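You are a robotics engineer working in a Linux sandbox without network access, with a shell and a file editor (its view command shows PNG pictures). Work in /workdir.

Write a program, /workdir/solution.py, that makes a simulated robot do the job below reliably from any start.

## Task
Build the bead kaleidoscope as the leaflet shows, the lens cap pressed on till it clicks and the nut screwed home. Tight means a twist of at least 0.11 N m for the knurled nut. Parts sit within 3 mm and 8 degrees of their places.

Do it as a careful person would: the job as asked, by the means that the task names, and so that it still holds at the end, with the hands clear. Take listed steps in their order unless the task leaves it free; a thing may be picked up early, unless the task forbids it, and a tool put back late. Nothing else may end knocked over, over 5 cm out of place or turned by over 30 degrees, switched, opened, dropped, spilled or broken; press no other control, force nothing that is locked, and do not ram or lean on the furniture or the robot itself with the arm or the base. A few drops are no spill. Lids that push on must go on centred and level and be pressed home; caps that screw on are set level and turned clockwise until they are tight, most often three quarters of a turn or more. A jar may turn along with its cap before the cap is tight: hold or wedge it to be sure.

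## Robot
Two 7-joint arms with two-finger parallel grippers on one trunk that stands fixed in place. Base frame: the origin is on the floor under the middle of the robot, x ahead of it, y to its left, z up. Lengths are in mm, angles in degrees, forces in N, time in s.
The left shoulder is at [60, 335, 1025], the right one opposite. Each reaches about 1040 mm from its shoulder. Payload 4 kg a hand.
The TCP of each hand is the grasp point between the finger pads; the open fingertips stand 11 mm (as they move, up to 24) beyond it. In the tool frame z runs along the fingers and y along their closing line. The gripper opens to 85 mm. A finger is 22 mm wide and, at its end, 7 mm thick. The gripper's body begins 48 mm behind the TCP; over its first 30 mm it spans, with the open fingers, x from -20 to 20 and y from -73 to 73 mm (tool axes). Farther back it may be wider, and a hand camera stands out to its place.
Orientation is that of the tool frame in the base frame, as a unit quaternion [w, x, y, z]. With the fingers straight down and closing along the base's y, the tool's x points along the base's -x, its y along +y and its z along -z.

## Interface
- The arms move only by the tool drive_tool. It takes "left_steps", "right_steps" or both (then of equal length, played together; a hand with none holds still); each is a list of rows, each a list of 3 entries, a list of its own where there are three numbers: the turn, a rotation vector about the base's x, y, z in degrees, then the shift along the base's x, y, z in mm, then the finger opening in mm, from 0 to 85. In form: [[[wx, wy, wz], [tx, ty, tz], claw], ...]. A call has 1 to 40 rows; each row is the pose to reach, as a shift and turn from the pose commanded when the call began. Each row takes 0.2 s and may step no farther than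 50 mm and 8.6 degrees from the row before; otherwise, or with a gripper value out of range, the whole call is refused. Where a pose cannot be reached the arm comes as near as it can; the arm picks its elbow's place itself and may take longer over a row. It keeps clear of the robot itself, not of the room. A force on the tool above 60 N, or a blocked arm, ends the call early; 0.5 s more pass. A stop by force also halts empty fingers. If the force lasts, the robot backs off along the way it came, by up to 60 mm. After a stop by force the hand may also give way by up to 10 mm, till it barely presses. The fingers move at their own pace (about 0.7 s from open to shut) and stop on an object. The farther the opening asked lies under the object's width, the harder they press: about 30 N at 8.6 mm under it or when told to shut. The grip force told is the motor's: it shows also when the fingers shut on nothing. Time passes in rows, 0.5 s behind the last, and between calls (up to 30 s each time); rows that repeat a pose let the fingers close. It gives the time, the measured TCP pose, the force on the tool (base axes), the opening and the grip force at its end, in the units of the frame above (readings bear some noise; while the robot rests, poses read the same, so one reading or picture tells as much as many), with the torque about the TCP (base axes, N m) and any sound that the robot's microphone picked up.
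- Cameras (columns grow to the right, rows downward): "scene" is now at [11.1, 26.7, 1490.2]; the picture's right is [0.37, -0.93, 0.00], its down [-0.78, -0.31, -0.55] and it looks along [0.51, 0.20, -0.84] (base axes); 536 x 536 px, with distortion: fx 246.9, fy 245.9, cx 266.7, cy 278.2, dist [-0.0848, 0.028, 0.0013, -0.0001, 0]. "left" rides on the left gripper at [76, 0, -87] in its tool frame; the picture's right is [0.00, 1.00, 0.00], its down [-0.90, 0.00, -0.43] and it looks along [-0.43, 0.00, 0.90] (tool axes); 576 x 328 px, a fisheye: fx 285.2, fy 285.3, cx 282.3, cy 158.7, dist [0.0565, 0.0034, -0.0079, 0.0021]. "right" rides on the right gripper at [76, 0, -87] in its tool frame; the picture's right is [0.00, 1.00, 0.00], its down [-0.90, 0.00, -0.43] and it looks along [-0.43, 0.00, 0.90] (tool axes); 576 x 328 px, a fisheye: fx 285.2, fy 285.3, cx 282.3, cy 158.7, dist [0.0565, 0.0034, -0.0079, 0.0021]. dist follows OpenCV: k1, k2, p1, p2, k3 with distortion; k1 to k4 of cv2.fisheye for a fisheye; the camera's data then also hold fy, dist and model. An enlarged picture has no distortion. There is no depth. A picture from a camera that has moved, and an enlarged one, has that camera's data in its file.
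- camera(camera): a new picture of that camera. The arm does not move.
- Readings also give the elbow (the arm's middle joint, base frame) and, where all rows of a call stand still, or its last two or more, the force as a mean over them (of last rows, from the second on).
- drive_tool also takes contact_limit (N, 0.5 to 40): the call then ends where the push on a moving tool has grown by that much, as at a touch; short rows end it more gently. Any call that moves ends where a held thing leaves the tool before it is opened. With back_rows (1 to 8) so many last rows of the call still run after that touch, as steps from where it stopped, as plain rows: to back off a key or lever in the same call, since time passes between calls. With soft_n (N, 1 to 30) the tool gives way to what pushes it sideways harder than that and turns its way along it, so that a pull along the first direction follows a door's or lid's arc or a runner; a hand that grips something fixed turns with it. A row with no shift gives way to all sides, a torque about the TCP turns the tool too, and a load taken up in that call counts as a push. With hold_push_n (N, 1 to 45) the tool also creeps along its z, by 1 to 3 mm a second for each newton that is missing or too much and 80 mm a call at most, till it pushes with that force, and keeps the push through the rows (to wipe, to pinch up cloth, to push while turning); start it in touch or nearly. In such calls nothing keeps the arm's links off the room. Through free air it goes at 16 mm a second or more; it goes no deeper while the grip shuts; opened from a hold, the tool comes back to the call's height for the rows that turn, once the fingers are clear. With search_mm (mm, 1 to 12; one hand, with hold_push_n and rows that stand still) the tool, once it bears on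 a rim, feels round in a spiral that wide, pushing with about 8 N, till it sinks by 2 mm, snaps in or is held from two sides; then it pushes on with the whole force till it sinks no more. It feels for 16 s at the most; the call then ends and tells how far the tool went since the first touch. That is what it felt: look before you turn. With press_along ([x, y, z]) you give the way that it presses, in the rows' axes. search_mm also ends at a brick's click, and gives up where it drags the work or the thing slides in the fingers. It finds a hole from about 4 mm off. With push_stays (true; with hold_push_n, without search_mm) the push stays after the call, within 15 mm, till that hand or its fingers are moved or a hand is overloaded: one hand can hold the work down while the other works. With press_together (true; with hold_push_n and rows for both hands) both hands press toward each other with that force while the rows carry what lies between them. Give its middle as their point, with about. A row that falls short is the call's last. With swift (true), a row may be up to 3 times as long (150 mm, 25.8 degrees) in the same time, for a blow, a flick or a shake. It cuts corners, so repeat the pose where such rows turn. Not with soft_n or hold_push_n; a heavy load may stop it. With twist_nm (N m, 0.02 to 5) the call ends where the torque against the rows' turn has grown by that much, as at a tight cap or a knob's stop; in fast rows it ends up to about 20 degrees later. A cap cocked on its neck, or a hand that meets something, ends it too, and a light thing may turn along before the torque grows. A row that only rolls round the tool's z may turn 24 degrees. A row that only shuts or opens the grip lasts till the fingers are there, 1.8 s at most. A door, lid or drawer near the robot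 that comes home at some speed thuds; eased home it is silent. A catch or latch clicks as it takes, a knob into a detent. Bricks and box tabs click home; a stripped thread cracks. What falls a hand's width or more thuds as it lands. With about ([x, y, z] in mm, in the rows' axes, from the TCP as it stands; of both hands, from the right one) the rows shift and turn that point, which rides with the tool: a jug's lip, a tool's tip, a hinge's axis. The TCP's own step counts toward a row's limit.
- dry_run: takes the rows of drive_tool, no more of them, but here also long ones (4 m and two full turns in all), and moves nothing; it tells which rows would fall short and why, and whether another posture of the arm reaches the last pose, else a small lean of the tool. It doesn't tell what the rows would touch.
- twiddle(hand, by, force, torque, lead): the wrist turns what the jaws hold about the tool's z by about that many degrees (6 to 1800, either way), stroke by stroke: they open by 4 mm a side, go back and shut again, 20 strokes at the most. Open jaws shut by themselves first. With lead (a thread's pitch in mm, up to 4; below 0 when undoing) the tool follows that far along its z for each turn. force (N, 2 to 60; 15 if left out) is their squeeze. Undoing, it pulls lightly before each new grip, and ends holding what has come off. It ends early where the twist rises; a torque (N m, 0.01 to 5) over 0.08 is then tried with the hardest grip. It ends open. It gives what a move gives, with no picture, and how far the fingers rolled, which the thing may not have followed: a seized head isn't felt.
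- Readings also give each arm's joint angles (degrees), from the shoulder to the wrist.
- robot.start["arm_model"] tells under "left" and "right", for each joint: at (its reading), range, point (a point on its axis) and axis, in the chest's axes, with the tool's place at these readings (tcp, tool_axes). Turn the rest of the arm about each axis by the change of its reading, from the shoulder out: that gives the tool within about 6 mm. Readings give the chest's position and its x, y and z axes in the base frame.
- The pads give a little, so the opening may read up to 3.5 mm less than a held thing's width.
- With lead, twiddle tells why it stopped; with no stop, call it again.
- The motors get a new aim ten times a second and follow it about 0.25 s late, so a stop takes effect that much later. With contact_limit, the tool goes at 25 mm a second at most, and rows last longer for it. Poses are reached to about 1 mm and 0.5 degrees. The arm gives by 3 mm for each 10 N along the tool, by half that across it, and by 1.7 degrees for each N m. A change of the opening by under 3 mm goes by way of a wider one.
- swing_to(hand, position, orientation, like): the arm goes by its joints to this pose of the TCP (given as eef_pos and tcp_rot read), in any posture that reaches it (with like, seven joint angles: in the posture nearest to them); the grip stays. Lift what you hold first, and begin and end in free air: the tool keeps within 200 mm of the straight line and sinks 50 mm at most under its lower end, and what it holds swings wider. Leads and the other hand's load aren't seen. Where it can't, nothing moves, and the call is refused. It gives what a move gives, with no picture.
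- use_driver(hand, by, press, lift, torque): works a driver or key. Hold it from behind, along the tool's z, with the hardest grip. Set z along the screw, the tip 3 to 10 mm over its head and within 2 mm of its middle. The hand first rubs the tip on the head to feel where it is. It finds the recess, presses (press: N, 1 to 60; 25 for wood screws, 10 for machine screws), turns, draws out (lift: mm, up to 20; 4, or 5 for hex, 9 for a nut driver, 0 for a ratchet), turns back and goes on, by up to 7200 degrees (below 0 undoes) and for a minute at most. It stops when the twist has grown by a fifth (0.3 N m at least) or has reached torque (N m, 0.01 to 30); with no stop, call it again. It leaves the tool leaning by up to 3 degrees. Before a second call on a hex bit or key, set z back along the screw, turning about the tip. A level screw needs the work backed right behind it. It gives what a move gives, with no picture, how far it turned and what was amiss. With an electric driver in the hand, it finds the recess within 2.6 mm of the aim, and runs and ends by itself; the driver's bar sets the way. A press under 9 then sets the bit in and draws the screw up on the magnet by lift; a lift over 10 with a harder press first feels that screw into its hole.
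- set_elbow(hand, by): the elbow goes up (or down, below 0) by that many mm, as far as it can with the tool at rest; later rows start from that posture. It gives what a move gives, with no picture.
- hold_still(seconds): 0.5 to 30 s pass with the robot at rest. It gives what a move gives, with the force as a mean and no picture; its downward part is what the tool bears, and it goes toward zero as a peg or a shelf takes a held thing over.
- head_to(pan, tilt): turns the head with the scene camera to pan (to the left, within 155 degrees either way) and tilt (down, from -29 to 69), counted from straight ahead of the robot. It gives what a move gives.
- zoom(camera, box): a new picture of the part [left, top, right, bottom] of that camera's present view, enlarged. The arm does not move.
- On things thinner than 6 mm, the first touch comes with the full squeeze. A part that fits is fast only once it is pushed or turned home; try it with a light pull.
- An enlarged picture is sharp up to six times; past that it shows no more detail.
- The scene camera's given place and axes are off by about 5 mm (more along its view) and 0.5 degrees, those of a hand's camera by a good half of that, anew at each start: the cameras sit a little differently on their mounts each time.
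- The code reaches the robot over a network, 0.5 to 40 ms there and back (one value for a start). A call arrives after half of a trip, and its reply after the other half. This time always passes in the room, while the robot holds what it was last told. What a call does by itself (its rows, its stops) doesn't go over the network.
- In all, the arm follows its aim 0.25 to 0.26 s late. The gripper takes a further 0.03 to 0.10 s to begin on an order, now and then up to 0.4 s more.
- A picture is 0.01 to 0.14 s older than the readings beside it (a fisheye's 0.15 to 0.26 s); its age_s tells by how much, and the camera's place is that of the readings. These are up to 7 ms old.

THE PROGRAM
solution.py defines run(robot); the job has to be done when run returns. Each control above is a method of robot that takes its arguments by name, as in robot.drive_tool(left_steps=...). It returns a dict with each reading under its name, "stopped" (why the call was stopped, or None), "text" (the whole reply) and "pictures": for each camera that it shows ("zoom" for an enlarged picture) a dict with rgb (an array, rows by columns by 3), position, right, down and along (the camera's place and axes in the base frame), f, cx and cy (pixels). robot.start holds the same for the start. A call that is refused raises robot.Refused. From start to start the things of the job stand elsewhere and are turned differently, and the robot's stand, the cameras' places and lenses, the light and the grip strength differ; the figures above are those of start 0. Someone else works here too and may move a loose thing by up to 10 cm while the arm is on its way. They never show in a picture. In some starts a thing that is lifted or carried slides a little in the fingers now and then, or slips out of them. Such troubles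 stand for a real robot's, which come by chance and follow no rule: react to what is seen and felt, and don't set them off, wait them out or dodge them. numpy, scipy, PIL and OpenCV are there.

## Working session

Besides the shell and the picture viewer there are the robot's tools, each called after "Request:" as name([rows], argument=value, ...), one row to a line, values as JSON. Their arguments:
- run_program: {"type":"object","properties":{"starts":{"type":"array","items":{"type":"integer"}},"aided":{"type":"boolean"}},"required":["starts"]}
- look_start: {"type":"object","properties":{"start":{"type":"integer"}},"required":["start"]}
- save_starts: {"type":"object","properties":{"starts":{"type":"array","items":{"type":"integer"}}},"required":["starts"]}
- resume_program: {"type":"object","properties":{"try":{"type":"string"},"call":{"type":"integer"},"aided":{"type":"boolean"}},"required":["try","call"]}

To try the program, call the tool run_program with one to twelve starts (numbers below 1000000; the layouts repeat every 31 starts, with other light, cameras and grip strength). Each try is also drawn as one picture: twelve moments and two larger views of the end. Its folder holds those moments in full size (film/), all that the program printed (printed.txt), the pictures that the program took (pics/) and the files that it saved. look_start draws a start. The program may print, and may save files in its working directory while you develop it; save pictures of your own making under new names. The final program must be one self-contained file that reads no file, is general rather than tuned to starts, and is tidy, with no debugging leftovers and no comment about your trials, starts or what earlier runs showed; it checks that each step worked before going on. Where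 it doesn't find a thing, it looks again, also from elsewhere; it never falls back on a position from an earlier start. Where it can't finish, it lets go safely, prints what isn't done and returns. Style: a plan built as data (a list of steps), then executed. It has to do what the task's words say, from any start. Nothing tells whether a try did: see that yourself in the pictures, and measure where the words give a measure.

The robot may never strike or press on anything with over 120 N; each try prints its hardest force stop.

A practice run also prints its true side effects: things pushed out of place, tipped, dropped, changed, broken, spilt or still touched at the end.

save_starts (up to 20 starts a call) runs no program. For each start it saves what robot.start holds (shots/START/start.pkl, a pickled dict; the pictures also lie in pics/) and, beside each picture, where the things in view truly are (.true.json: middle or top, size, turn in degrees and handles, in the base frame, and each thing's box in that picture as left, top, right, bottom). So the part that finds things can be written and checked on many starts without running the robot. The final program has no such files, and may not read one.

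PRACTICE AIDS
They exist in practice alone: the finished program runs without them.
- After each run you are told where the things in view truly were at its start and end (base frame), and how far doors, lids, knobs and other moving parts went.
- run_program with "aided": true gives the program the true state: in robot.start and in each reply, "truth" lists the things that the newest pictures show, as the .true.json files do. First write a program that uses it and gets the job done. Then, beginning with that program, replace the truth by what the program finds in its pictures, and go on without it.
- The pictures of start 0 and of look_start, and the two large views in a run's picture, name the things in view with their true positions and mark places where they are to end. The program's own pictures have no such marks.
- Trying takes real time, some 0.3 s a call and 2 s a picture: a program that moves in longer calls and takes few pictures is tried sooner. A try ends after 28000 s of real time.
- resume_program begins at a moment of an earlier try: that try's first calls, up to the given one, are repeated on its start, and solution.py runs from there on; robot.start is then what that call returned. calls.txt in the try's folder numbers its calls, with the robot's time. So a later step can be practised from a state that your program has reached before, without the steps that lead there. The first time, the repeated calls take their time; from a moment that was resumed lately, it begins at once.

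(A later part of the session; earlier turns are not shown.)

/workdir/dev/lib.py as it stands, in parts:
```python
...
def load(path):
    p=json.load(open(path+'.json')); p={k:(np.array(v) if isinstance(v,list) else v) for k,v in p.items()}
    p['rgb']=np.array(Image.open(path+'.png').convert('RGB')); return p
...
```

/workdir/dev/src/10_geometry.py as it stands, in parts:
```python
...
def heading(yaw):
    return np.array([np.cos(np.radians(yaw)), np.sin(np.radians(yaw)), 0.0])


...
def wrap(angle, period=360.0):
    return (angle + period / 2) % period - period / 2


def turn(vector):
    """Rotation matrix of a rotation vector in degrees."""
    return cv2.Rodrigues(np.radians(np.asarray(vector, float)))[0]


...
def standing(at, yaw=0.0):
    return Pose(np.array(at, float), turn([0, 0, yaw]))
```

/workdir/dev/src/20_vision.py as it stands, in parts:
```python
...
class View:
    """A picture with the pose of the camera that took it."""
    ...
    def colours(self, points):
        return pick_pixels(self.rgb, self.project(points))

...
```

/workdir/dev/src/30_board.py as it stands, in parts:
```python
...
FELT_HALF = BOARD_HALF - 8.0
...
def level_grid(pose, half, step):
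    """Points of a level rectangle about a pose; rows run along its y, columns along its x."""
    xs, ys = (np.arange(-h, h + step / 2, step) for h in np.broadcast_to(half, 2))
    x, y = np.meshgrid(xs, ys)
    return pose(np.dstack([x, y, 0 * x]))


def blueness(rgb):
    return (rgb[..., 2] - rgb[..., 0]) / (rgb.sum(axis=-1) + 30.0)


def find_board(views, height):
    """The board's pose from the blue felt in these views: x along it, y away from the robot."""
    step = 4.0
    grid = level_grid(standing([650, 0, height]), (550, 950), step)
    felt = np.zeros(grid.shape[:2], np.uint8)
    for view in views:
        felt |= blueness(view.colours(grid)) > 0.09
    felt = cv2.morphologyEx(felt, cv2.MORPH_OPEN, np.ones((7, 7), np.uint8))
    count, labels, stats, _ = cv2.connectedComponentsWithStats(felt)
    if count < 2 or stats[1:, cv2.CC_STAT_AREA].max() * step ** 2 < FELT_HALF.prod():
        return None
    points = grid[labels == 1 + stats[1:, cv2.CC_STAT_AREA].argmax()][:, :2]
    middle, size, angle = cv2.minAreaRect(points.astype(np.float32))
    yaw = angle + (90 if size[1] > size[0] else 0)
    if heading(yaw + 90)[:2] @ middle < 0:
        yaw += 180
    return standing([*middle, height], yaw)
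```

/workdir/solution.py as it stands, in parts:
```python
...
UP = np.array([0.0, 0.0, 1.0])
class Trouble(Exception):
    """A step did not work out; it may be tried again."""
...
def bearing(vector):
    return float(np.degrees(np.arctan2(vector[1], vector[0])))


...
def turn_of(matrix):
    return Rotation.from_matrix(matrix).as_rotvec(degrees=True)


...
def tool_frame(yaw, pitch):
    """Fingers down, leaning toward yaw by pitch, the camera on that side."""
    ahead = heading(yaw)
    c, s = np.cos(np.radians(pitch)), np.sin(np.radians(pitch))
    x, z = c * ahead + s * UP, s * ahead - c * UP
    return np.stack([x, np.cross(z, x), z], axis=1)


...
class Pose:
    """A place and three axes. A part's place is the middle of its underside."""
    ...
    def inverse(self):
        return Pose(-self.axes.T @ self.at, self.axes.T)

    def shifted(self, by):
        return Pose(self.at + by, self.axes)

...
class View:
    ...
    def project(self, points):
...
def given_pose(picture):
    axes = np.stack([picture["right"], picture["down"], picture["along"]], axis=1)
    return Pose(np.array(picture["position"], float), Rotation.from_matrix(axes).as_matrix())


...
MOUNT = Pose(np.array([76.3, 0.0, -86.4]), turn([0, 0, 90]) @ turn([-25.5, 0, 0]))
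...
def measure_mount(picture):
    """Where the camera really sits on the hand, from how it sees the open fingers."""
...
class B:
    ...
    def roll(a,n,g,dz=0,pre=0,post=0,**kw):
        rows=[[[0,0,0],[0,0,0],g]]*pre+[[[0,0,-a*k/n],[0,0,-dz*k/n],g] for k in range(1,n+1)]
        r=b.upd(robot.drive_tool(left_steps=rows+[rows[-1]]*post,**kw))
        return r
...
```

```bash
cd /workdir/dev; cat lib.py; echo ------; cat m1.py; echo ------; cat m2.py; echo -----; cat b1.py; echo ----; cat mont.py
```

```text
import glob,os,json,pickle,sys,time
_d=os.path.dirname(os.path.abspath(__file__))
exec(''.join(open(f).read() for f in sorted(glob.glob(_d+'/src/*.py'))))
from PIL import Image
np.set_printoptions(precision=2,suppress=True,linewidth=170)
def load(path):
    p=json.load(open(path+'.json')); p={k:(np.array(v) if isinstance(v,list) else v) for k,v in p.items()}
    p['rgb']=np.array(Image.open(path+'.png').convert('RGB')); return p
def draw(view,outlines,sc=1,box=None,col=(255,0,0)):
    box=box or (0,0,view.rgb.shape[1],view.rgb.shape[0])
    im=cv2.resize(view.lens['rgb'][box[1]:box[3],box[0]:box[2]],None,fx=sc,fy=sc,interpolation=cv2.INTER_CUBIC).copy()
    for o in outlines:
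        for u in (view.project(o.points)-box[:2]+.5)*sc-.5:
            if np.abs(u).max()<1e4: cv2.circle(im,tuple(map(int,u.round())),1 if sc>1.5 else 0,col,-1)
    return im
def show(ims,cols,name='m'):
    h=max(i.shape[0] for i in ims);w=max(i.shape[1] for i in ims)
    M=np.zeros((h*((len(ims)+cols-1)//cols),w*cols,3),np.uint8)
    for k,i in enumerate(ims): M[k//cols*h:k//cols*h+i.shape[0],k%cols*w:k%cols*w+i.shape[1]]=i
    Image.fromarray(M).save('/workdir/pics/'+name+'.png')
------
import pickle,time
np.set_printoptions(precision=2,suppress=True,linewidth=170)
def tri_outline(z):
    v=[13.28*heading(a)+[0,0,z] for a in (0,120,240)]
    return lines((v[0],v[1]),(v[1],v[2]),(v[2],v[0]))
AX=28.6
OUT=dict(cap=rings((20.5,11),(19.6,12),(13.8,12),(13.1,11.3)),collar=rings((6.5,14),(4.1,14),(3.3,13.2)),
 nut=rings((12.95,14.2),(12.15,15),(4.28,15),(3.35,14.1)),wheel=rings((38,5),(36,5),(9,17),(4.25,17),(3.3,16.1)),
 mouth=rings((17.2,99),(15.2,99),(14.05,97.8)),tip=rings((1.9,157),(2.8,156),count=36),prism=tri_outline(78))
def reach(g): return float(np.interp(g,[0,14,28,40,56,70,85],[23.8,24.2,23.7,22.4,19.5,15.8,10.8]))
class B:
    def __init__(s,robot):
        s.r=robot; s.last=dict(robot.start); s.grip={h:min(85,robot.start[h+'_gripper_width']) for h in('left','right')}
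        s.truth={t['name']:t for t in robot.start.get('truth',[])}; s.log=[]
    def upd(s,r):
        s.last.update(r)
        for t in r.get('truth',[]): s.truth[t['name']]=t
        return r
    def pose(s,h='left'):
        q=s.last[h+'_tcp_rot']; return Pose(np.array(s.last[h+'_eef_pos'],float),Rotation.from_quat([*q[1:],q[0]]).as_matrix())
    def move(s,goal=None,grip=None,step=40,rot=8,hold=0,h='left',**kw):
        if grip is not None: s.grip[h]=grip
        goal=goal or s.pose(h)
        while True:
            now=s.pose(h); d=goal.at-now.at; w=turn_of(goal.axes@now.axes.T)
            n=int(max(1,np.ceil(np.linalg.norm(d)/step),np.ceil(np.linalg.norm(w)/rot))); m=min(n,40-hold)
            rows=[[(w*k/n).tolist(),(d*k/n).tolist(),float(s.grip[h])] for k in range(1,m+1)]
            r=s.upd(s.r.drive_tool(**{h+'_steps':rows+[rows[-1]]*hold},**kw))
            if m==n or r['stopped']: return r
    def settle(s,goal,h='left'):
        o=[]
        for k in range(5):
            s.move(goal,step=10,h=h); e=s.pose(h).at-goal.at; o.append(np.r_[e,np.linalg.norm(turn_of(s.pose(h).axes@goal.axes.T))])
            if np.linalg.norm(e)<.3: break
        print('   settle',*o)
    def shut(s,g,h='left'):
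        s.grip[h]=g; r=s.upd(s.r.drive_tool(**{h+'_steps':[[[0,0,0],[0,0,0],float(g)]]*3}))
        print('   grip',g,r[h+'_gripper_width'],r[h+'_grasp_force'],r[h+'_contact_force'])
    def zoom(s,pts,margin=8):
        v=View(s.fish,s.pose()*s.mount); uv=v.project(pts); lo,hi=uv.min(0)-margin,uv.max(0)+margin
        c=(lo+hi)/2; half=max(48,(hi-lo).max()/2); lo=np.clip(c-half,0,[576,328]); hi=np.clip(c+half,0,[576,328])
        p=s.upd(s.r.zoom(camera='left',box=[int(x) for x in (*lo,*hi)]))['pictures']['zoom']
        g=given_pose(p)*MOUNT.inverse(); 
        v=View(p,(g*s.mount).shifted(-s.delta)); s.log.append((v.pose.at,v.pose.axes,s.pose().at,s.pose().axes,dict(s.truth))); pickle.dump(s.log,open('log.pkl','wb'))
        return v
    def say(s,t,*names):
        r=s.last; print(t,'t',r['t'],s.pose().at,'F',r['left_contact_force'],'T',r['left_wrist_torque'],'w',r['left_gripper_width'],(r['stopped'] or '')[:90],[l for l in r['text'].split('\n') if 'sound' in l or 'hear' in l or 'click' in l],
            *[(n,s.truth[n]['centre'],s.truth[n]['yaw'],s.truth[n]['tilt']) for n in names])
def locate(v,out,pose,span=4,free='xyz',yaws=(0,)):
    st=np.arange(-span,span+.01,.8)
    g=max((Pose(pose.at+[x,y,0],turn([0,0,a])@pose.axes) for x in st for y in st for a in yaws),key=lambda p:v.match(out.placed(p),.5/v.pixel_size(pose.at)))
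    p=v.fit(out,g,free,(.4,.2,.1)); return p,v.match(out.placed(p))
def grasp_pose(at,yaw,pitch,low,width):
    c,s=np.cos(np.radians(pitch)),np.sin(np.radians(pitch)); L=reach(width); d=max(5,11-.3*pitch)
    return Pose(at+UP*(low+L*c+11*s)-heading(yaw)*(L*s-11*c+d),tool_frame(yaw,pitch))
HIGH=950
def travel(b,goal):
    now=b.pose()
    if now.at[2]<HIGH-5: b.move(Pose(np.r_[now.at[:2],HIGH],now.axes))
    b.move(Pose(np.r_[goal.at[:2],max(HIGH,goal.at[2])],goal.axes))
def pick(b,name,kind,yaw,pitch,low,width):
    t=b.truth[name]; at=np.array([*t['centre'][:2],t['foot_top_z'][0]],float); py=t['yaw']
    if kind=='prism': at-=3.3*heading(py)
    if kind=='mouth': at-=1.85*heading(py)
    g=grasp_pose(at,yaw,pitch,low,width); travel(b,g); b.move(g.shifted(UP*(65 if kind=='mouth' else 30)),grip=width+16,hold=2)
    out=OUT[kind]; v=b.zoom(standing(at)(out.points))
    p,q=locate(v,out,standing(at,py),3,'xyzc' if kind=='prism' else 'xyz'); print(name,'seen',p.at,round(p.yaw,1),round(q,2),'true',at)
    p=v.fit(out,standing(np.r_[p.at[:2],at[2]],p.yaw),'xyc' if kind=='prism' else 'xy'); print('   z fixed',p.at)
    c=p.at+(3.3*heading(p.yaw) if kind=='prism' else 0)
    if kind=='prism': yaw=yaw+wrap(p.yaw+90-yaw,60); c=p.at+3.3*heading(max((p.yaw+k for k in(0,120,240)),key=lambda a:abs(np.sin(np.radians(a-yaw)))))
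    g=grasp_pose(c,yaw,pitch,low,width); b.settle(g.shifted(UP*(low<20 and 17 or 18))); b.move(g,step=4,contact_limit=4); b.say(' down'); b.shut(max(0,width-10))
    held=b.pose().inverse()*p
    b.move(b.pose().shifted(UP*25),step=8); b.say(' lifted',name)
    return held
def run(robot):
    b=B(robot); b.fish=robot.start['pictures']['left']
    b.mount,q=measure_mount(b.fish); b.delta=(given_pose(b.fish)*MOUNT.inverse()).at-b.pose().at; print('delta',b.delta)
    b.upd(robot.swing_to(hand='left',position=[560,330,980],orientation=np.roll(Rotation.from_matrix(tool_frame(0,25)).as_quat(),1).tolist(),like=[0,10,0,100,0,45,0]))
    TU='kaleidoscope tube'
    held=pick(b,TU,'mouth',35,15,86,34.4)
    spot=standing([650,230,739],25); g=spot*held.inverse()
    b.move(g.shifted(UP*25),step=15); b.move(g.shifted(-UP*2),step=4,contact_limit=3); b.say('set',TU); b.shut(50); b.move(b.pose().shifted(UP*70),step=15); b.say('up',TU)
    def approach(name,kind,held,target,bottom,back,pitch,yaw=25,tk='mouth',tz=0):
        "target: xyz of tube foot or axle foot"
        axes=tool_frame(yaw,pitch); g=Pose(target+UP*(bottom+12)-heading(yaw)*back-axes@held.at,axes)
        travel(b,g.shifted(UP*60)); b.move(g,step=25,hold=2)
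        out=OUT[kind]; tp=standing(target+UP*tz); guess=b.pose()*held
        top=out.points[out.points[:,:2].__pow__(2).sum(1)<22**2]
        v=b.zoom(np.vstack([guess(top),tp(OUT[tk].points[OUT[tk].points[:,:2].__pow__(2).sum(1)<22**2]),target+UP*bottom]))
        p,q=locate(v,out,guess,3,'xyzc' if kind=='prism' else 'xyz'); print(name,'held',p.at-guess.at,round(q,2),'tool',b.pose().inverse()(p.at))
        pt=v.fit(out,p,'xyzab',(.2,.1)); print('   with tilt',pt.at-guess.at,pt.axes[:,2]*57.3)
        t,q=locate(v,OUT[tk],tp,3,'xy'); print('   target',t.at,round(q,2),'free z',v.fit(OUT[tk],t,'xyz',(.2,.1)).at)
        if bottom>150 and tk!='tip':
            t,q=locate(v,OUT['tip'],standing(t.at-UP*tz),.8,'xy'); print('   tip',t.at,round(q,2))
        target=np.r_[t.at[:2],target[2]]
        g=b.pose().shifted(target+UP*(bottom+3)-p.at); b.move(g.shifted(UP*7),step=15); b.settle(g)
        return g,target
    # prism
    held=pick(b,'mirror prism','prism',0,25,63,20)
    g,axis=approach('mirror prism','prism',held,spot.at,99,32,25)
    for d in (10,30,62): b.move(g.shifted(-UP*d),step=4,contact_limit=3); b.say(' in','mirror prism',TU)
    b.shut(34); b.move(b.pose().shifted(UP*70),step=15); b.say('up','mirror prism',TU)
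    # cap
    held=pick(b,'lens cap','cap',0,25,2,41)
    g,axis=approach('lens cap','cap',held,axis,99,42,25)
    b.move(g.shifted(-UP*14),step=1,contact_limit=3); b.say(' on','lens cap',TU)
    for k in range(12):
        r=b.move(Pose(b.pose().at-UP*1.5,b.pose().axes),step=.5,hold=2); b.say(' press','lens cap')
        if r['left_contact_force'][2]>35 or 'click' in r['text']: print(r['text'][-300:]); break
    b.move(b.pose().shifted(UP*3),step=1); b.say(' eased')
    b.shut(55); b.move(b.pose().shifted(UP*70),step=15); b.say('up','lens cap',TU)
    ax=axis+AX*heading(b.truth[TU]['yaw'])
    for name,kind,low,width,back,seat,tk,tz,yaw in (('spacer collar','collar',1.5,13,14,96.5,'tip',0,0),('blue bead wheel','wheel',8,18,48,110.5,'collar',96.5,-5),('red bead wheel','wheel',8,18,48,127.5,'wheel',110.5,-15)):
        held=pick(b,name,kind,yaw,25,low,width)
        g,ax=approach(name,kind,held,ax,157,back,25,tk=tk,tz=tz)
        for d in (8,18,160-seat-(8 if kind=='collar' else -3)): b.move(g.shifted(-UP*d),step=3,contact_limit=3); b.say(' on',name,TU)
        b.shut(width+12); b.move(b.pose().shifted(UP*70),step=15); b.say('up',name,TU)
    held=pick(b,'knurled nut','nut',20,0,2,26)
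    travel(b,Pose(ax+[-30,0,220],tool_frame(25,0)))
    # right hand
    axes=tool_frame(45,68); g=Pose(axis+UP*48-axes[:,2]*8,axes)
    b.upd(robot.swing_to(hand='right',position=(g.at-axes[:,2]*130+UP*30).tolist(),orientation=np.roll(Rotation.from_matrix(axes).as_quat(),1).tolist(),like=[45,65,0,90,0,-40,0]))
    print(b.last['right_joint angles'],b.pose('right').at)
    b.move(g.shifted(-axes[:,2]*60),h='right',grip=60); b.move(g,h='right',step=8,contact_limit=5); b.settle(g,'right'); b.shut(20,'right'); b.say('held',TU)
    g,ax=approach('knurled nut','nut',held,ax,157,18,0,tk='wheel',tz=127.5)
    b.move(g.shifted(-UP*14),step=1,contact_limit=3); b.say(' on','knurled nut',TU)
    b.upd(robot.zoom(camera='scene',box=[240,190,330,280]))
------
def run(robot):
    b=B(robot); b.grip={'left':16,'right':20}
    N='knurled nut';TU='kaleidoscope tube'
    t0=time.time()
    def roll(a,n,g,dz=0,pre=0,post=0,**kw):
        rows=[[[0,0,0],[0,0,0],g]]*pre+[[[0,0,-a*k/n],[0,0,-dz*k/n],g] for k in range(1,n+1)]
        r=b.upd(robot.drive_tool(left_steps=rows+[rows[-1]]*post,**kw))
        return r
    def say(t):
        r=b.last
        print(t,'t %.0f/%.0f'%(r['t'],time.time()-t0),'yaw %.0f j7 %.0f'%(b.pose().yaw,r['left_joint angles'][6]),b.pose().at,r['left_contact_force'],r['left_wrist_torque'][2],r['left_gripper_width'],b.truth[N]['centre'][2],b.truth[N]['yaw'],b.truth[TU]['yaw'],(r['stopped'] or '')[:70],r.get('heard',''))
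    r=roll(170,9,16,170/360,twist_nm=.08); say('first')
    for k in range(10):
        roll(-280,12,40,pre=1); 
        if k<2: say('back')
        r=roll(280,12 if k<7 else 28,16,280/360,pre=1,twist_nm=.08); say('fwd')
        if r['stopped']: print(r['stopped']); break
    if b.last['left_joint angles'][6]>50: roll(-150,8,40,pre=1); roll(0,1,16); say('regrip')
    for k in range(14):
        r=roll(2 if k<6 else 6,2,16,post=2); say('slow')
        if r.get('heard'): break
-----
from lib import *
for s in range(20):
    st=pickle.load(open(f'../shots/{s}/start.pkl','rb'))
    tr=[t for c in('scene','left','right') for t in json.load(open(f'../shots/{s}/pics/000_{c}.true.json'))['things'] if 'board' in t['name']]
    o=[find_board([View(st['pictures'][c]) for c in cs],740) for cs in (['scene'],['scene','left','right'])]
    print(s,*[(b.at[:2].round(),round(b.yaw)) if b else None for b in o],tr and (tr[0]['centre'],tr[0]['yaw']))
----
import sys,numpy as np
from PIL import Image,ImageDraw
# mont.py out cols scale files...
out,cols,sc=sys.argv[1],int(sys.argv[2]),float(sys.argv[3]); fs=sys.argv[4:]
ims=[Image.open(f).convert('RGB') for f in fs]
ims=[i.resize((int(i.width*sc),int(i.height*sc)),Image.LANCZOS) for i in ims]
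w=max(i.width for i in ims);h=max(i.height for i in ims)
M=Image.new('RGB',(w*cols,h*((len(ims)+cols-1)//cols)))
for k,(i,f) in enumerate(zip(ims,fs)):
    ImageDraw.Draw(i).text((2,2),f.split('/')[-1][:-4],fill=(255,255,0)); M.paste(i,(k%cols*w,k//cols*h))
M.save(out)
```

```bash
cd /workdir; cat dev/base.py | head -120; ls runs runs/* | head -80; python3 dev/mont.py pics/m.png 5 0.6 $(for s in 0 3 5 8 9 10 11 12 14 17; do echo shots/$s/pics/000_scene.png; done)
```

```text
import numpy as np, cv2, pickle, time
from scipy.spatial.transform import Rotation as Rot

def q2R(q): return Rot.from_quat([q[1],q[2],q[3],q[0]]).as_matrix()
def R2q(R):
    q=Rot.from_matrix(R).as_quat(); return [float(q[3]),float(q[0]),float(q[1]),float(q[2])]
def Rz(a): return Rot.from_euler('z',a,degrees=True).as_matrix()
DOWN=np.diag([-1.,1,-1])
def down(yaw,pitch=0):
    # yaw: direction in which the camera looks; pitch>0: fingers point forward
    return Rz(yaw)@Rot.from_euler('y',-pitch,degrees=True).as_matrix()@DOWN

class Bot:
    def __init__(s,robot):
        s.r=robot; s.last=robot.start; s.grip={h:min(85,robot.start[h+'_gripper_width']) for h in('left','right')}
        s.truth={t['name']:t for t in robot.start.get('truth',[])}
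    def upd(s,r):
        if 'left_eef_pos' in r or 'right_eef_pos' in r: s.last={**s.last,**r}
        for t in r.get('truth',[]): s.truth[t['name']]=t
        return r
    def pos(s,h): return np.array(s.last[h+'_eef_pos'],float)
    def rot(s,h): return q2R(s.last[h+'_tcp_rot'])
    def move(s,h,p=None,R=None,grip=None,step=40,turn=8,hold=0,**kw):
        if grip is not None: s.grip[h]=grip
        p=s.pos(h) if p is None else np.array(p,float)
        R=s.rot(h) if R is None else R
        while True:
            d=p-s.pos(h); w=Rot.from_matrix(R@s.rot(h).T).as_rotvec(degrees=True)
            n=int(max(1,np.ceil(np.linalg.norm(d)/step),np.ceil(np.linalg.norm(w)/turn)))
            m=min(n,40-hold)
            rows=[[list(map(float,w*k/n)),list(map(float,d*k/n)),float(s.grip[h])] for k in range(1,m+1)]
            rows+= [rows[-1]]*hold
            r=s.upd(s.r.drive_tool(**{h+'_steps':rows},**kw))
            if m==n or r['stopped']: return r
    def zoom_at(s,cam,P,half,pic=None):
        pic=pic or s.upd(s.r.camera(camera=cam))['pictures'][cam]
        u,v=project(pic,np.array(P,float))
        H,W=pic['rgb'].shape[:2]
        hw=half; hh=half*H/W
        u=np.clip(u,hw,W-hw); v=np.clip(v,hh,H-hh)
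        return s.upd(s.r.zoom(camera=cam,box=[int(u-hw),int(v-hh),int(u+hw),int(v+hh)]))['pictures']['zoom']

def project(pic,P):
    d=np.asarray(P,float)-np.asarray(pic['position'])
    x=d@np.asarray(pic['right']); y=d@np.asarray(pic['down']); z=d@np.asarray(pic['along'])
    x=x/z; y=y/z
    m=pic.get('model')
    if m=='fisheye':
        k=pic['dist']; r=np.hypot(x,y)+1e-12; t=np.arctan(r)
        sc=t*(1+k[0]*t**2+k[1]*t**4+k[2]*t**6+k[3]*t**8)/r
        x,y=x*sc,y*sc
    elif m=='radial':
        k=pic['dist']; r2=x*x+y*y; sc=1+k[0]*r2+k[1]*r2**2+k[4]*r2**3
        x,y=x*sc+2*k[2]*x*y+k[3]*(r2+2*x*x),y*sc+k[2]*(r2+2*y*y)+2*k[3]*x*y
    return np.stack([pic['cx']+pic['f']*x,pic['cy']+pic.get('fy',pic['f'])*y],-1)

def grip_frame(yaw,pitch=0):
    f=np.array([np.cos(np.radians(yaw)),np.sin(np.radians(yaw)),0]); u=np.array([0,0,1.])
    c,s=np.cos(np.radians(pitch)),np.sin(np.radians(pitch))
    z=f*s-u*c; x=f*c+u*s
    return np.stack([x,np.cross(z,x),z],1)

class Kin:
    def __init__(s,m,chest):
        s.at=np.array(m['at']); s.rng=np.array(m['range']); s.pt=np.array(m['point'])+chest
        s.ax=np.array(m['axis']); s.ax/=np.linalg.norm(s.ax,axis=1)[:,None]
        s.tcp=np.array(m['tcp'])+chest; s.R0=np.array(m['tool_axes']).T
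    def fk(s,q):
        R=np.eye(3); t=np.zeros(3); P=[];A=[]
        for i in range(7):
            P.append(R@s.pt[i]+t); A.append(R@s.ax[i])
            Ri=cv2.Rodrigues(s.ax[i]*np.radians(q[i]-s.at[i]))[0]
            t=t+R@(s.pt[i]-Ri@s.pt[i]); R=R@Ri
        return R@s.tcp+t,R@s.R0,np.array(P),np.array(A)
    def ik(s,p,R,q0):
        q=np.array(q0,float)
        for it in range(80):
            pp,RR,P,A=s.fk(q)
            e=np.r_[p-pp,200*cv2.Rodrigues(R@RR.T)[0].ravel()]
            if np.linalg.norm(e)<.2: break
            J=np.vstack([np.cross(A,pp-P).T,200*A.T])
            dq=np.degrees(J.T@np.linalg.solve(J@J.T+100*np.eye(6),e))
            q=np.clip(q+dq*min(1,15/np.abs(dq).max()),s.rng[:,0],s.rng[:,1])
        return q,np.linalg.norm(e)
runs:
002_start0
003_start0
004_start0
005_start0
006_start0
007_start0
008_start0

runs/002_start0:
calls.txt
film
film.png
pics
printed.txt
solution.py

runs/003_start0:
calls.txt
film
film.png
pics
printed.txt
solution.py

runs/004_start0:
calls.txt
film
film.png
pics
printed.txt
solution.py

runs/005_start0:
calls.txt
film
film.png
log.pkl
pics
printed.txt
solution.py

runs/006_start0:
calls.txt
film
film.png
log.pkl
pics
printed.txt
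solution.py

runs/007_start0:
calls.txt
film
film.png
pics
printed.txt
solution.py

runs/008_start0:
calls.txt
film
film.png
printed.txt
solution.py
```

View /workdir/pics/m.png

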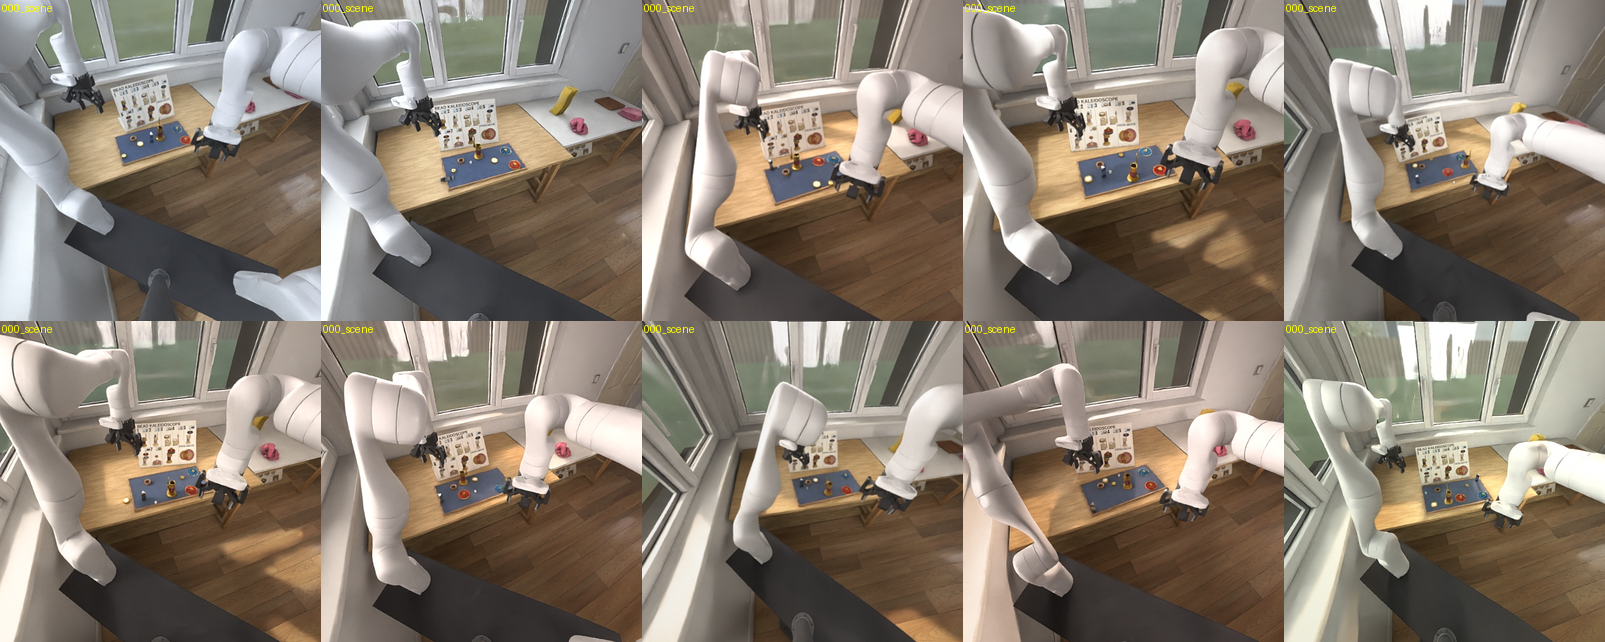

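```bash
cd /workdir/dev; python3 - <<'E'
s=open('src/30_board.py').read()
i=s.index('def find_board')
s=s[:i]+'''def find_board(view, height):
    """The board's pose (x along it, y away from the robot), and how clearly it stands out:
    the rectangle of its size that is most blue against its surround."""
    step = 5.0
    grid = level_grid(standing([650, 100, height]), (600, 900), step)
    blue = blueness(view.colours(grid))
    patch = level_grid(standing([0, 0, 0]), 320, step)
    best = (-1.0, None)
    for yaw in np.arange(0, 180, 2.0):
        beyond = (np.abs(patch @ turn([0, 0, yaw]))[..., :2] - FELT_HALF).max(axis=2)
        inside, around = (beyond < 0) & (beyond > -40), (beyond >= 0) & (beyond < 30)
        contrast = cv2.filter2D(blue, -1, inside / inside.sum() - around / around.sum())
        at = grid.reshape(-1, 3)[contrast.argmax()]
        if contrast.max() > best[0]:
            best = (float(contrast.max()), standing(at, yaw if heading(yaw + 90) @ at > 0 else yaw - 180))
    return best[1], best[0]
'''
open('src/30_board.py','w').write(s)
E
cat > b1.py <<'E'
from lib import *
for s in range(20):
    st=pickle.load(open(f'../shots/{s}/start.pkl','rb'))
    tr=[t for c in('scene','left','right') for t in json.load(open(f'../shots/{s}/pics/000_{c}.true.json'))['things'] if 'board' in t['name']]
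    t0=time.time(); b,q=find_board(View(st['pictures']['scene']),740)
    print(s,b.at[:2].round(),round(b.yaw),round(q,2),tr and (b.at[:2]-tr[0]['centre'][:2],round(wrap(b.yaw-tr[0]['yaw'],90),1)),round(time.time()-t0,1))
E
python3 b1.py; python3 -c "
import json;print(json.dumps(json.load(open('/workdir/shots/3/pics/000_scene.true.json')))[:3500])"
```

```text
0 [655. 330.] -48 0.16 [] 0.7
1 [675. 310.] -44 0.16 (array([ 3., -1.]), 1.0) 0.7
2 [640. 335.] -50 0.15 (array([2., 0.]), -1.0) 0.7
3 [660. 295.] -48 0.18 [] 0.7
4 [680. 310.] -44 0.16 (array([ 8., -1.]), 1.0) 0.8
5 [670. 315.] -42 0.14 (array([3., 8.]), 0.0) 0.8
6 [645. 335.] -46 0.18 [] 0.8
7 [690. 320.] -46 0.17 [] 0.6
8 [630. 345.] -46 0.17 (array([-3.,  0.]), -1.0) 0.7
9 [645. 340.] -46 0.17 (array([ 2., -6.]), 0.0) 0.7
10 [660. 310.] -46 0.17 (array([-1.,  1.]), 0.0) 0.7
11 [675. 315.] -46 0.17 (array([3., 3.]), 0.0) 0.7
12 [690. 285.] -42 0.16 (array([ 7., -4.]), -1.0) 0.6
13 [660. 340.] -44 0.17 (array([14., 10.]), 0.0) 0.5
14 [670. 300.] -44 0.17 (array([-8., -4.]), -1.0) 0.6
15 [655. 310.] -46 0.18 (array([-17.,  -1.]), -1.0) 0.6
16 [640. 355.] -46 0.19 (array([4., 9.]), -1.0) 0.5
17 [660. 315.] -44 0.16 [] 0.5
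18 [680. 295.] -44 0.17 (array([-2., -8.]), -1.0) 0.7
19 [670. 310.] -44 0.14 [] 0.9
{"time_s": 0.0, "things": [{"name": "kaleidoscope tube", "centre": [702.0, 351.0, 817.0], "size": [65.0, 62.0, 157.0], "yaw": 89.0, "tilt": 0, "foot_top_z": [739.0, 896.0], "box": [254, 227, 270, 267]}, {"name": "mirror prism", "centre": [450.0, 433.0, 747.0], "size": [20.0, 23.0, 78.0], "yaw": -141.0, "tilt": 94, "foot_top_z": [729.0, 765.0], "box": [200, 293, 223, 304]}, {"name": "spacer collar", "centre": [625.0, 368.0, 746.0], "size": [14.0, 14.0, 14.0], "yaw": 57.0, "tilt": 0, "foot_top_z": [739.0, 753.0]}, {"name": "blue bead wheel", "centre": [825.0, 200.0, 747.0], "size": [77.0, 77.0, 17.0], "yaw": -47.0, "tilt": 0, "foot_top_z": [739.0, 756.0], "box": [299, 245, 318, 259]}, {"name": "red bead wheel", "centre": [724.0, 108.0, 747.0], "size": [77.0, 77.0, 17.0], "yaw": 79.0, "tilt": 0, "foot_top_z": [739.0, 756.0], "box": [313, 267, 333, 284]}, {"name": "lens cap", "centre": [700.0, 236.0, 745.0], "size": [42.0, 42.0, 12.0], "yaw": 126.0, "tilt": 0, "foot_top_z": [739.0, 751.0], "box": [284, 264, 295, 274]}, {"name": "knurled nut", "centre": [518.0, 430.0, 746.0], "size": [27.0, 25.0, 15.0], "yaw": 53.0, "tilt": 0, "foot_top_z": [739.0, 754.0], "box": [218, 282, 225, 289]}]}
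```

```bash
cd /workdir/dev; python3 - <<'E'
import pickle,numpy as np,json
np.set_printoptions(precision=1,suppress=True,linewidth=170)
st=pickle.load(open('../shots/0/start.pkl','rb'))
print(st.keys()); print(st['arm_model']['left']['point'],st['arm_model']['left']['range'],st['arm_model']['right']['point'][:2])
for s in range(20):
    st=pickle.load(open(f'../shots/{s}/start.pkl','rb'))
    tr={t['name']:t for c in('scene','left','right') for t in json.load(open(f'../shots/{s}/pics/000_{c}.true.json'))['things']}
    print(s,st['left_eef_pos'],st['right_eef_pos'],st['chest position'],[(n[:12],t['centre'],t['size'],t['yaw'],t['tilt']) for n,t in tr.items() if 'leaf' in n or 'board' in n])
E
grep settle ../runs/006_start0/printed.txt | head -8 | cut -c1-220; head -30 ../runs/006_start0/calls.txt | cut -c1-160
```

```text
dict_keys(['stopped', 'text', 't', 'left_eef_pos', 'left_tcp_rot', 'left_contact_force', 'left_wrist_torque', 'left_gripper_width', 'left_grasp_force', 'left_joint angles', 'left_elbow', 'right_eef_pos', 'right_tcp_rot', 'right_contact_force', 'right_wrist_torque', 'right_gripper_width', 'right_grasp_force', 'right_joint angles', 'right_elbow', 'chest position', 'chest axes', 'head pan, tilt', 'pictures', 'arm_model'])
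[[60.0, 330.0, -128.4], [60.1, 335.4, 0.0], [95.6, 341.4, 207.4], [134.4, 335.6, 414.1], [315.8, 437.9, 402.8], [406.4, 492.5, 397.4], [406.5, 492.4, 229.9]] [[-175.0, 175.0], [-126.0, 126.0], [-175.0, 175.0], [2.0, 145.0], [-175.0, 175.0], [-117.0, 117.0], [-175.0, 175.0]] [[60.0, -330.0, -128.4], [63.7, -333.9, 0.0]]
0 [406.4, 492.4, 1112.8] [375.1, -22.0, 1076.1] [-0.0, 0.0, 1024.7] []
1 [445.8, 440.6, 1039.1] [376.0, 9.4, 1015.0] [0.0, -0.1, 1024.9] [('blue bead bo', [672.0, 311.0, 742.0], [500.0, 260.0, 25.0], -45.0, 0)]
2 [479.3, 613.0, 1034.0] [370.7, 65.0, 982.7] [0.1, 0.0, 1024.7] [('blue bead bo', [638.0, 335.0, 742.0], [500.0, 260.0, 25.0], -49.0, 0)]
3 [413.0, 441.9, 1109.7] [514.5, -469.0, 1060.6] [0.1, -0.1, 1024.8] []
4 [444.1, 442.8, 1094.2] [517.9, -457.1, 982.9] [0.1, -0.1, 1024.8] [('blue bead bo', [672.0, 311.0, 742.0], [500.0, 260.0, 25.0], -45.0, 0)]
5 [530.7, 533.5, 1030.0] [374.0, 41.7, 1068.2] [0.1, -0.1, 1024.8] [('blue bead bo', [667.0, 307.0, 742.0], [500.0, 260.0, 25.0], -42.0, 0), ('kaleidoscope', [870.0, 536.0, 863.0], [420.0, 193.0, 265.0], -44.0, 0)]
6 [390.8, 490.6, 1112.8] [375.7, 19.1, 1096.1] [0.1, -0.1, 1024.9] []
7 [422.2, 561.3, 1075.9] [376.3, 0.6, 1032.6] [-0.1, -0.1, 1024.8] []
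8 [437.9, 488.5, 1067.2] [374.2, 34.9, 1105.4] [0.1, 0.0, 1024.9] [('blue bead bo', [633.0, 345.0, 742.0], [500.0, 260.0, 25.0], -45.0, 0)]
9 [457.0, 474.1, 1028.7] [376.3, 6.9, 1005.0] [-0.1, 0.1, 1024.8] [('blue bead bo', [643.0, 346.0, 742.0], [500.0, 260.0, 25.0], -46.0, 0), ('kaleidoscope', [790.0, 607.0, 863.0], [420.0, 193.0, 265.0], -39.0, 0)]
10 [459.7, 426.4, 1093.4] [375.6, 22.3, 1084.9] [-0.1, 0.1, 1024.9] [('blue bead bo', [661.0, 309.0, 742.0], [500.0, 260.0, 25.0], -46.0, 0)]
11 [465.5, 420.1, 1080.8] [376.1, 0.4, 1072.7] [-0.1, 0.1, 1024.7] [('blue bead bo', [672.0, 312.0, 742.0], [500.0, 260.0, 25.0], -46.0, 0)]
12 [477.0, 407.1, 1024.4] [375.9, -16.1, 1108.4] [0.0, -0.1, 1024.8] [('blue bead bo', [683.0, 289.0, 742.0], [500.0, 260.0, 25.0], -41.0, 0), ('kaleidoscope', [858.0, 532.0, 863.0], [420.0, 193.0, 265.0], -45.0, 0)]
13 [504.7, 520.7, 1048.4] [373.3, 47.3, 1010.2] [0.0, 0.2, 1024.8] [('blue bead bo', [646.0, 330.0, 742.0], [500.0, 260.0, 25.0], -44.0, 0), ('kaleidoscope', [845.0, 568.0, 863.0], [420.0, 193.0, 265.0], -32.0, 0)]
14 [414.9, 351.1, 1086.8] [375.2, -28.5, 1039.6] [-0.1, 0.1, 1024.9] [('blue bead bo', [678.0, 304.0, 742.0], [500.0, 260.0, 25.0], -43.0, 0)]
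15 [504.3, 558.4, 1016.2] [374.5, 35.5, 1074.9] [0.1, 0.0, 1024.6] [('blue bead bo', [672.0, 311.0, 742.0], [500.0, 260.0, 25.0], -45.0, 0)]
16 [492.3, 568.8, 1019.8] [375.7, 11.3, 1087.0] [0.1, -0.2, 1024.7] [('kaleidoscope', [790.0, 582.0, 863.0], [420.0, 193.0, 265.0], -47.0, 0), ('blue bead bo', [636.0, 346.0, 742.0], [500.0, 260.0, 25.0], -45.0, 0)]
17 [398.4, 582.2, 1042.1] [376.4, 3.5, 1012.7] [0.1, -0.0, 1024.8] []
18 [540.2, 523.7, 1019.9] [375.8, 16.2, 1058.3] [0.1, -0.1, 1024.7] [('blue bead bo', [682.0, 303.0, 742.0], [500.0, 260.0, 25.0], -43.0, 0), ('kaleidoscope', [888.0, 516.0, 863.0], [420.0, 193.0, 265.0], -40.0, 0)]
19 [387.7, 552.5, 1044.7] [371.6, 58.1, 982.6] [-0.1, 0.1, 1024.9] [('kaleidoscope', [776.0, 592.0, 863.0], [420.0, 193.0, 265.0], -44.0, 0)]
   settle [ 1.05 -0.55 -2.17  0.16] [ 0.05 -0.45  0.83  0.16] [ 0.55  1.15 -0.67  0.37] [-1.15 -0.95  0.73  0.5 ] [ 1.05 -0.35 -0.67  0.15]
   settle [-0.45  0.38  0.61  0.19] [-0.15 -0.62  0.41  0.21] [0.75 0.78 0.41 0.44] [-1.25  0.18  0.61  0.36] [ 0.75 -0.82 -0.99  0.38]
   settle [-0.6  -1.02 -0.79  0.  ] [0.1  0.78 0.31 0.  ] [-0.5  -1.02  0.51  0.  ] [0.3  0.38 0.21 0.  ] [-0.9   0.08 -0.39  0.  ]
   settle [-0.37  0.21 -0.79  0.12] [-0.27 -0.69  0.11  0.12] [-0.37  0.31  0.11  0.12] [ 0.03 -0.49 -0.09  0.36] [ 0.13 -0.69  0.21  0.12]
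   settle [-0.11  0.64 -0.58  0.26] [ 0.09  0.44 -0.18  0.16] [-1.11  0.34 -0.38  0.16] [0.09 0.34 1.22 0.44] [ 0.49 -0.16  0.12  0.33]
   settle [-0.15 -0.81  0.34  0.07] [-0.15 -0.51  0.74  0.13] [ 0.15  0.49 -0.56  0.26] [ 0.25  0.19 -0.16  0.4 ] [-0.55 -0.51  0.84  0.23]
   settle [ 0.12 -0.35  0.61  0.  ] [ 0.12 -0.45 -0.29  0.  ] [ 1.32  0.05 -0.39  0.  ] [-0.48  0.45  0.71  0.  ] [-0.28  0.55 -0.49  0.  ]
   settle [0.55 0.59 1.15 0.24] [0.35 0.39 0.35 0.29] [-0.55  0.39 -0.25  0.45] [ 0.45 -0.31 -0.15  0.29] [-0.75 -0.71  1.15  0.56]
1 8.7 s swing_to
2 10.2 s drive_tool
3 11.3 s drive_tool
4 11.3 s zoom
5 13.0 s drive_tool
6 13.7 s drive_tool
7 14.4 s drive_tool
8 15.2 s drive_tool
9 15.9 s drive_tool
10 17.4 s drive_tool
11 18.7 s drive_tool
12 20.0 s drive_tool
13 21.7 s drive_tool
14 23.9 s drive_tool
15 25.2 s drive_tool
16 26.7 s drive_tool
17 27.4 s drive_tool
18 29.0 s drive_tool
19 30.5 s drive_tool
20 30.5 s zoom
21 31.4 s drive_tool
22 32.1 s drive_tool
23 32.9 s drive_tool
24 33.6 s drive_tool
25 34.3 s drive_tool
26 35.8 s drive_tool
27 37.3 s drive_tool
28 38.6 s drive_tool
29 39.7 s drive_tool
30 41.0 s drive_tool
```

```bash
cd /workdir/dev; cat > src/40_hand.py <<'E'
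# ---------------------------------------------------------------- the arms

WRIST_BEHIND_TCP = 309.0
WRIST_REACH = 712.0


def fingertip(opening):
    """How far the fingertips stand beyond the TCP."""
    return float(np.interp(opening, [0, 14, 28, 40, 56, 70, 85], [23.8, 24.2, 23.7, 22.4, 19.5, 15.8, 10.8]))


def between(start, goal, shares):
    twist = turn_of(goal.axes @ start.axes.T)
    return [Pose(start.at + share * (goal.at - start.at), turn(share * twist) @ start.axes) for share in shares]


class Hand:
    """One arm and its gripper. aim is the pose last commanded, pose the one last measured."""

    def __init__(self, robot, side):
        self.robot, self.side = robot, side
        self.shoulder = np.add(robot.start["chest position"], robot.start["arm_model"][side]["point"][1])
        self.read(robot.start)
        self.aim, self.opening = self.pose, min(self.width, 85.0)

    def read(self, reply):
        def value(name):
            return np.array(reply[f"{self.side}_{name}"], float)
        self.pose = Pose(value("eef_pos"), Rotation.from_quat(np.roll(value("tcp_rot"), -1)).as_matrix())
        self.force, self.torque = value("contact_force"), value("wrist_torque")
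        self.width, self.joints = float(value("gripper_width")), value("joint angles")
        self.stopped, self.heard = reply["stopped"], str(reply.get("heard", ""))

    def azimuth(self, point):
        return bearing(point - self.shoulder)

    def spare_reach(self, pose):
        return WRIST_REACH - float(np.linalg.norm(pose([0, 0, -WRIST_BEHIND_TCP]) - self.shoulder))

    def drive(self, poses, **options):
        """One call through these poses. True if it ran to its end."""
        rows = [[turn_of(pose.axes @ self.aim.axes.T).tolist(), (pose.at - self.aim.at).tolist(), float(self.opening)]
                for pose in poses]
        self.read(self.robot.drive_tool(**{f"{self.side}_steps": rows}, **options))
        arrived = not self.stopped and np.linalg.norm(self.pose.at - poses[-1].at) < 8
        self.aim = poses[-1] if arrived else self.pose
        return arrived

    def move(self, goal, step=45.0, rest=0, **options):
        """A straight move that starts and ends softly, at most step mm a row."""
        angle = np.linalg.norm(turn_of(goal.axes @ self.aim.axes.T))
        count = int(np.pi / 2 * max(np.linalg.norm(goal.at - self.aim.at) / step, angle / 8.0)) + 1
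        poses = between(self.aim, goal, (1 - np.cos(np.arange(1, count + 1) * np.pi / count)) / 2) + [goal] * rest
        return all(self.drive(poses[first:first + 40], **options) for first in range(0, len(poses), 40))

    def go(self, goal, **options):
        if not self.move(goal, **options):
            raise Trouble(f"the {self.side} hand did not get through: {self.stopped or 'out of reach'}")

    def feel(self, by, step, limit=3.0):
        """A slow, even move that ends at a touch. True if it touched."""
        count = min(40, int(np.linalg.norm(by) / step) + 1)
        poses = between(self.aim, self.aim.shifted(by), np.arange(1, count + 1) / count)
        return not self.drive(poses, contact_limit=limit)

    def set_fingers(self, opening):
        self.opening = float(np.clip(opening, 0, 85))
        self.drive([self.aim] * 2)

    def swing(self, goal, like):
        """Go by the joints, into the posture nearest to like."""
        quaternion = np.roll(Rotation.from_matrix(goal.axes).as_quat(), 1)
        self.read(self.robot.swing_to(hand=self.side, position=goal.at.tolist(),
                                      orientation=quaternion.tolist(), like=[float(a) for a in like]))
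        self.aim = self.pose
        if np.linalg.norm(self.pose.at - goal.at) > 15:
            raise Trouble(f"the {self.side} arm did not swing through: {self.stopped}")


class Eye:
    """The camera on a hand."""

    def __init__(self, hand):
        self.hand, self.lens = hand, hand.robot.start["pictures"][hand.side]
        self.mount, _ = measure_mount(self.lens)
        self.offset = (given_pose(self.lens) * MOUNT.inverse()).at - hand.pose.at

    def zoom(self, points, margin=6):
        """An enlarged picture that holds these points."""
        pixels = View(self.lens, self.hand.pose * self.mount).project(points).reshape(-1, 2)
        size = np.array(self.lens["rgb"].shape[1::-1])
        half = np.clip(np.ptp(pixels, axis=0).max() / 2 + margin, 48, size.min() / 2)
        middle = np.clip((pixels.min(axis=0) + pixels.max(axis=0)) / 2, half, size - half)
        box = [int(edge) for edge in (*(middle - half), *(middle + half))]
        picture = self.hand.robot.zoom(camera=self.hand.side, box=box)["pictures"]["zoom"]
        return View(picture, (given_pose(picture) * MOUNT.inverse() * self.mount).shifted(-self.offset))
E
cat > spy.py <<'E'


# ======== dev only
import pickle, time, sys
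np.set_printoptions(precision=1, suppress=True, linewidth=200)
TRUTH = {}
class Spy:
    def __init__(s, r):
        s.r = r; s.start = r.start; s.Refused = r.Refused; s.n = 0; s.t = 0; s.take(r.start)
    def take(s, r):
        for t in r.get('truth', []): TRUTH[t['name']] = dict(t, seen=s.n)
        s.t = r.get('t', s.t)
    def __getattr__(s, name):
        def f(**kw):
            r = getattr(s.r, name)(**kw); s.n += 1; s.take(r); return r
        return f
_zoom = Eye.zoom
_count = [0]
def zoom(self, *a, **k):
    v = _zoom(self, *a, **k)
    lens = {k: x for k, x in v.lens.items() if k != 'rgb'}
    pickle.dump(dict(lens=lens, png=cv2.imencode('.png', v.lens['rgb'])[1], at=v.pose.at, axes=v.pose.axes, tcp=(self.hand.pose.at, self.hand.pose.axes),
                     width=self.hand.width, truth=dict(TRUTH), call=self.hand.robot.n), open('view%03d.pkl' % _count[0], 'wb'))
    _count[0] += 1
    return v
Eye.zoom = zoom
E
cat > s1.py <<'E'
def run(robot):
    robot=Spy(robot); t0=time.time()
    L,R=Hand(robot,'left'),Hand(robot,'right'); eye=Eye(L)
    board,q=find_board(View(robot.start['pictures']['scene']),740); print(board.at,board.yaw,q)
    pickle.dump((board.at,board.axes),open('board.pkl','wb'))
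    R.swing(Pose(np.array([430,-150,950.]),tool_frame(45,68)),[45,65,0,90,0,-40,0]); print(R.joints,robot.t)
    first=True
    for along in (-250,-85,80,230):
        c=board([along,-30,0]); yaw=board.yaw+90; az=L.azimuth(c); yaw=az+np.clip(wrap(yaw-az),-35,35)
        axes=tool_frame(yaw,25.5); cam=c+UP*420-heading(yaw)*70
        g=Pose(cam-axes@MOUNT.at,axes)
        while L.spare_reach(g)<0: g=g.shifted(-10*heading(az))
        if first: L.swing(g,[0,10,0,100,0,45,0]); L.move(g,rest=1); first=False
        else: L.move(g,rest=1)
        print(along,'err',L.pose.at-L.aim.at,L.joints,robot.t,round(time.time()-t0))
        eye.zoom(standing(c,yaw)([[-175,0,0],[175,0,0],[0,175,0],[0,-175,0]]),0)
    print('wall',time.time()-t0)
E
cat src/*.py spy.py s1.py > ../solution.py
```

```text
(no output)
```

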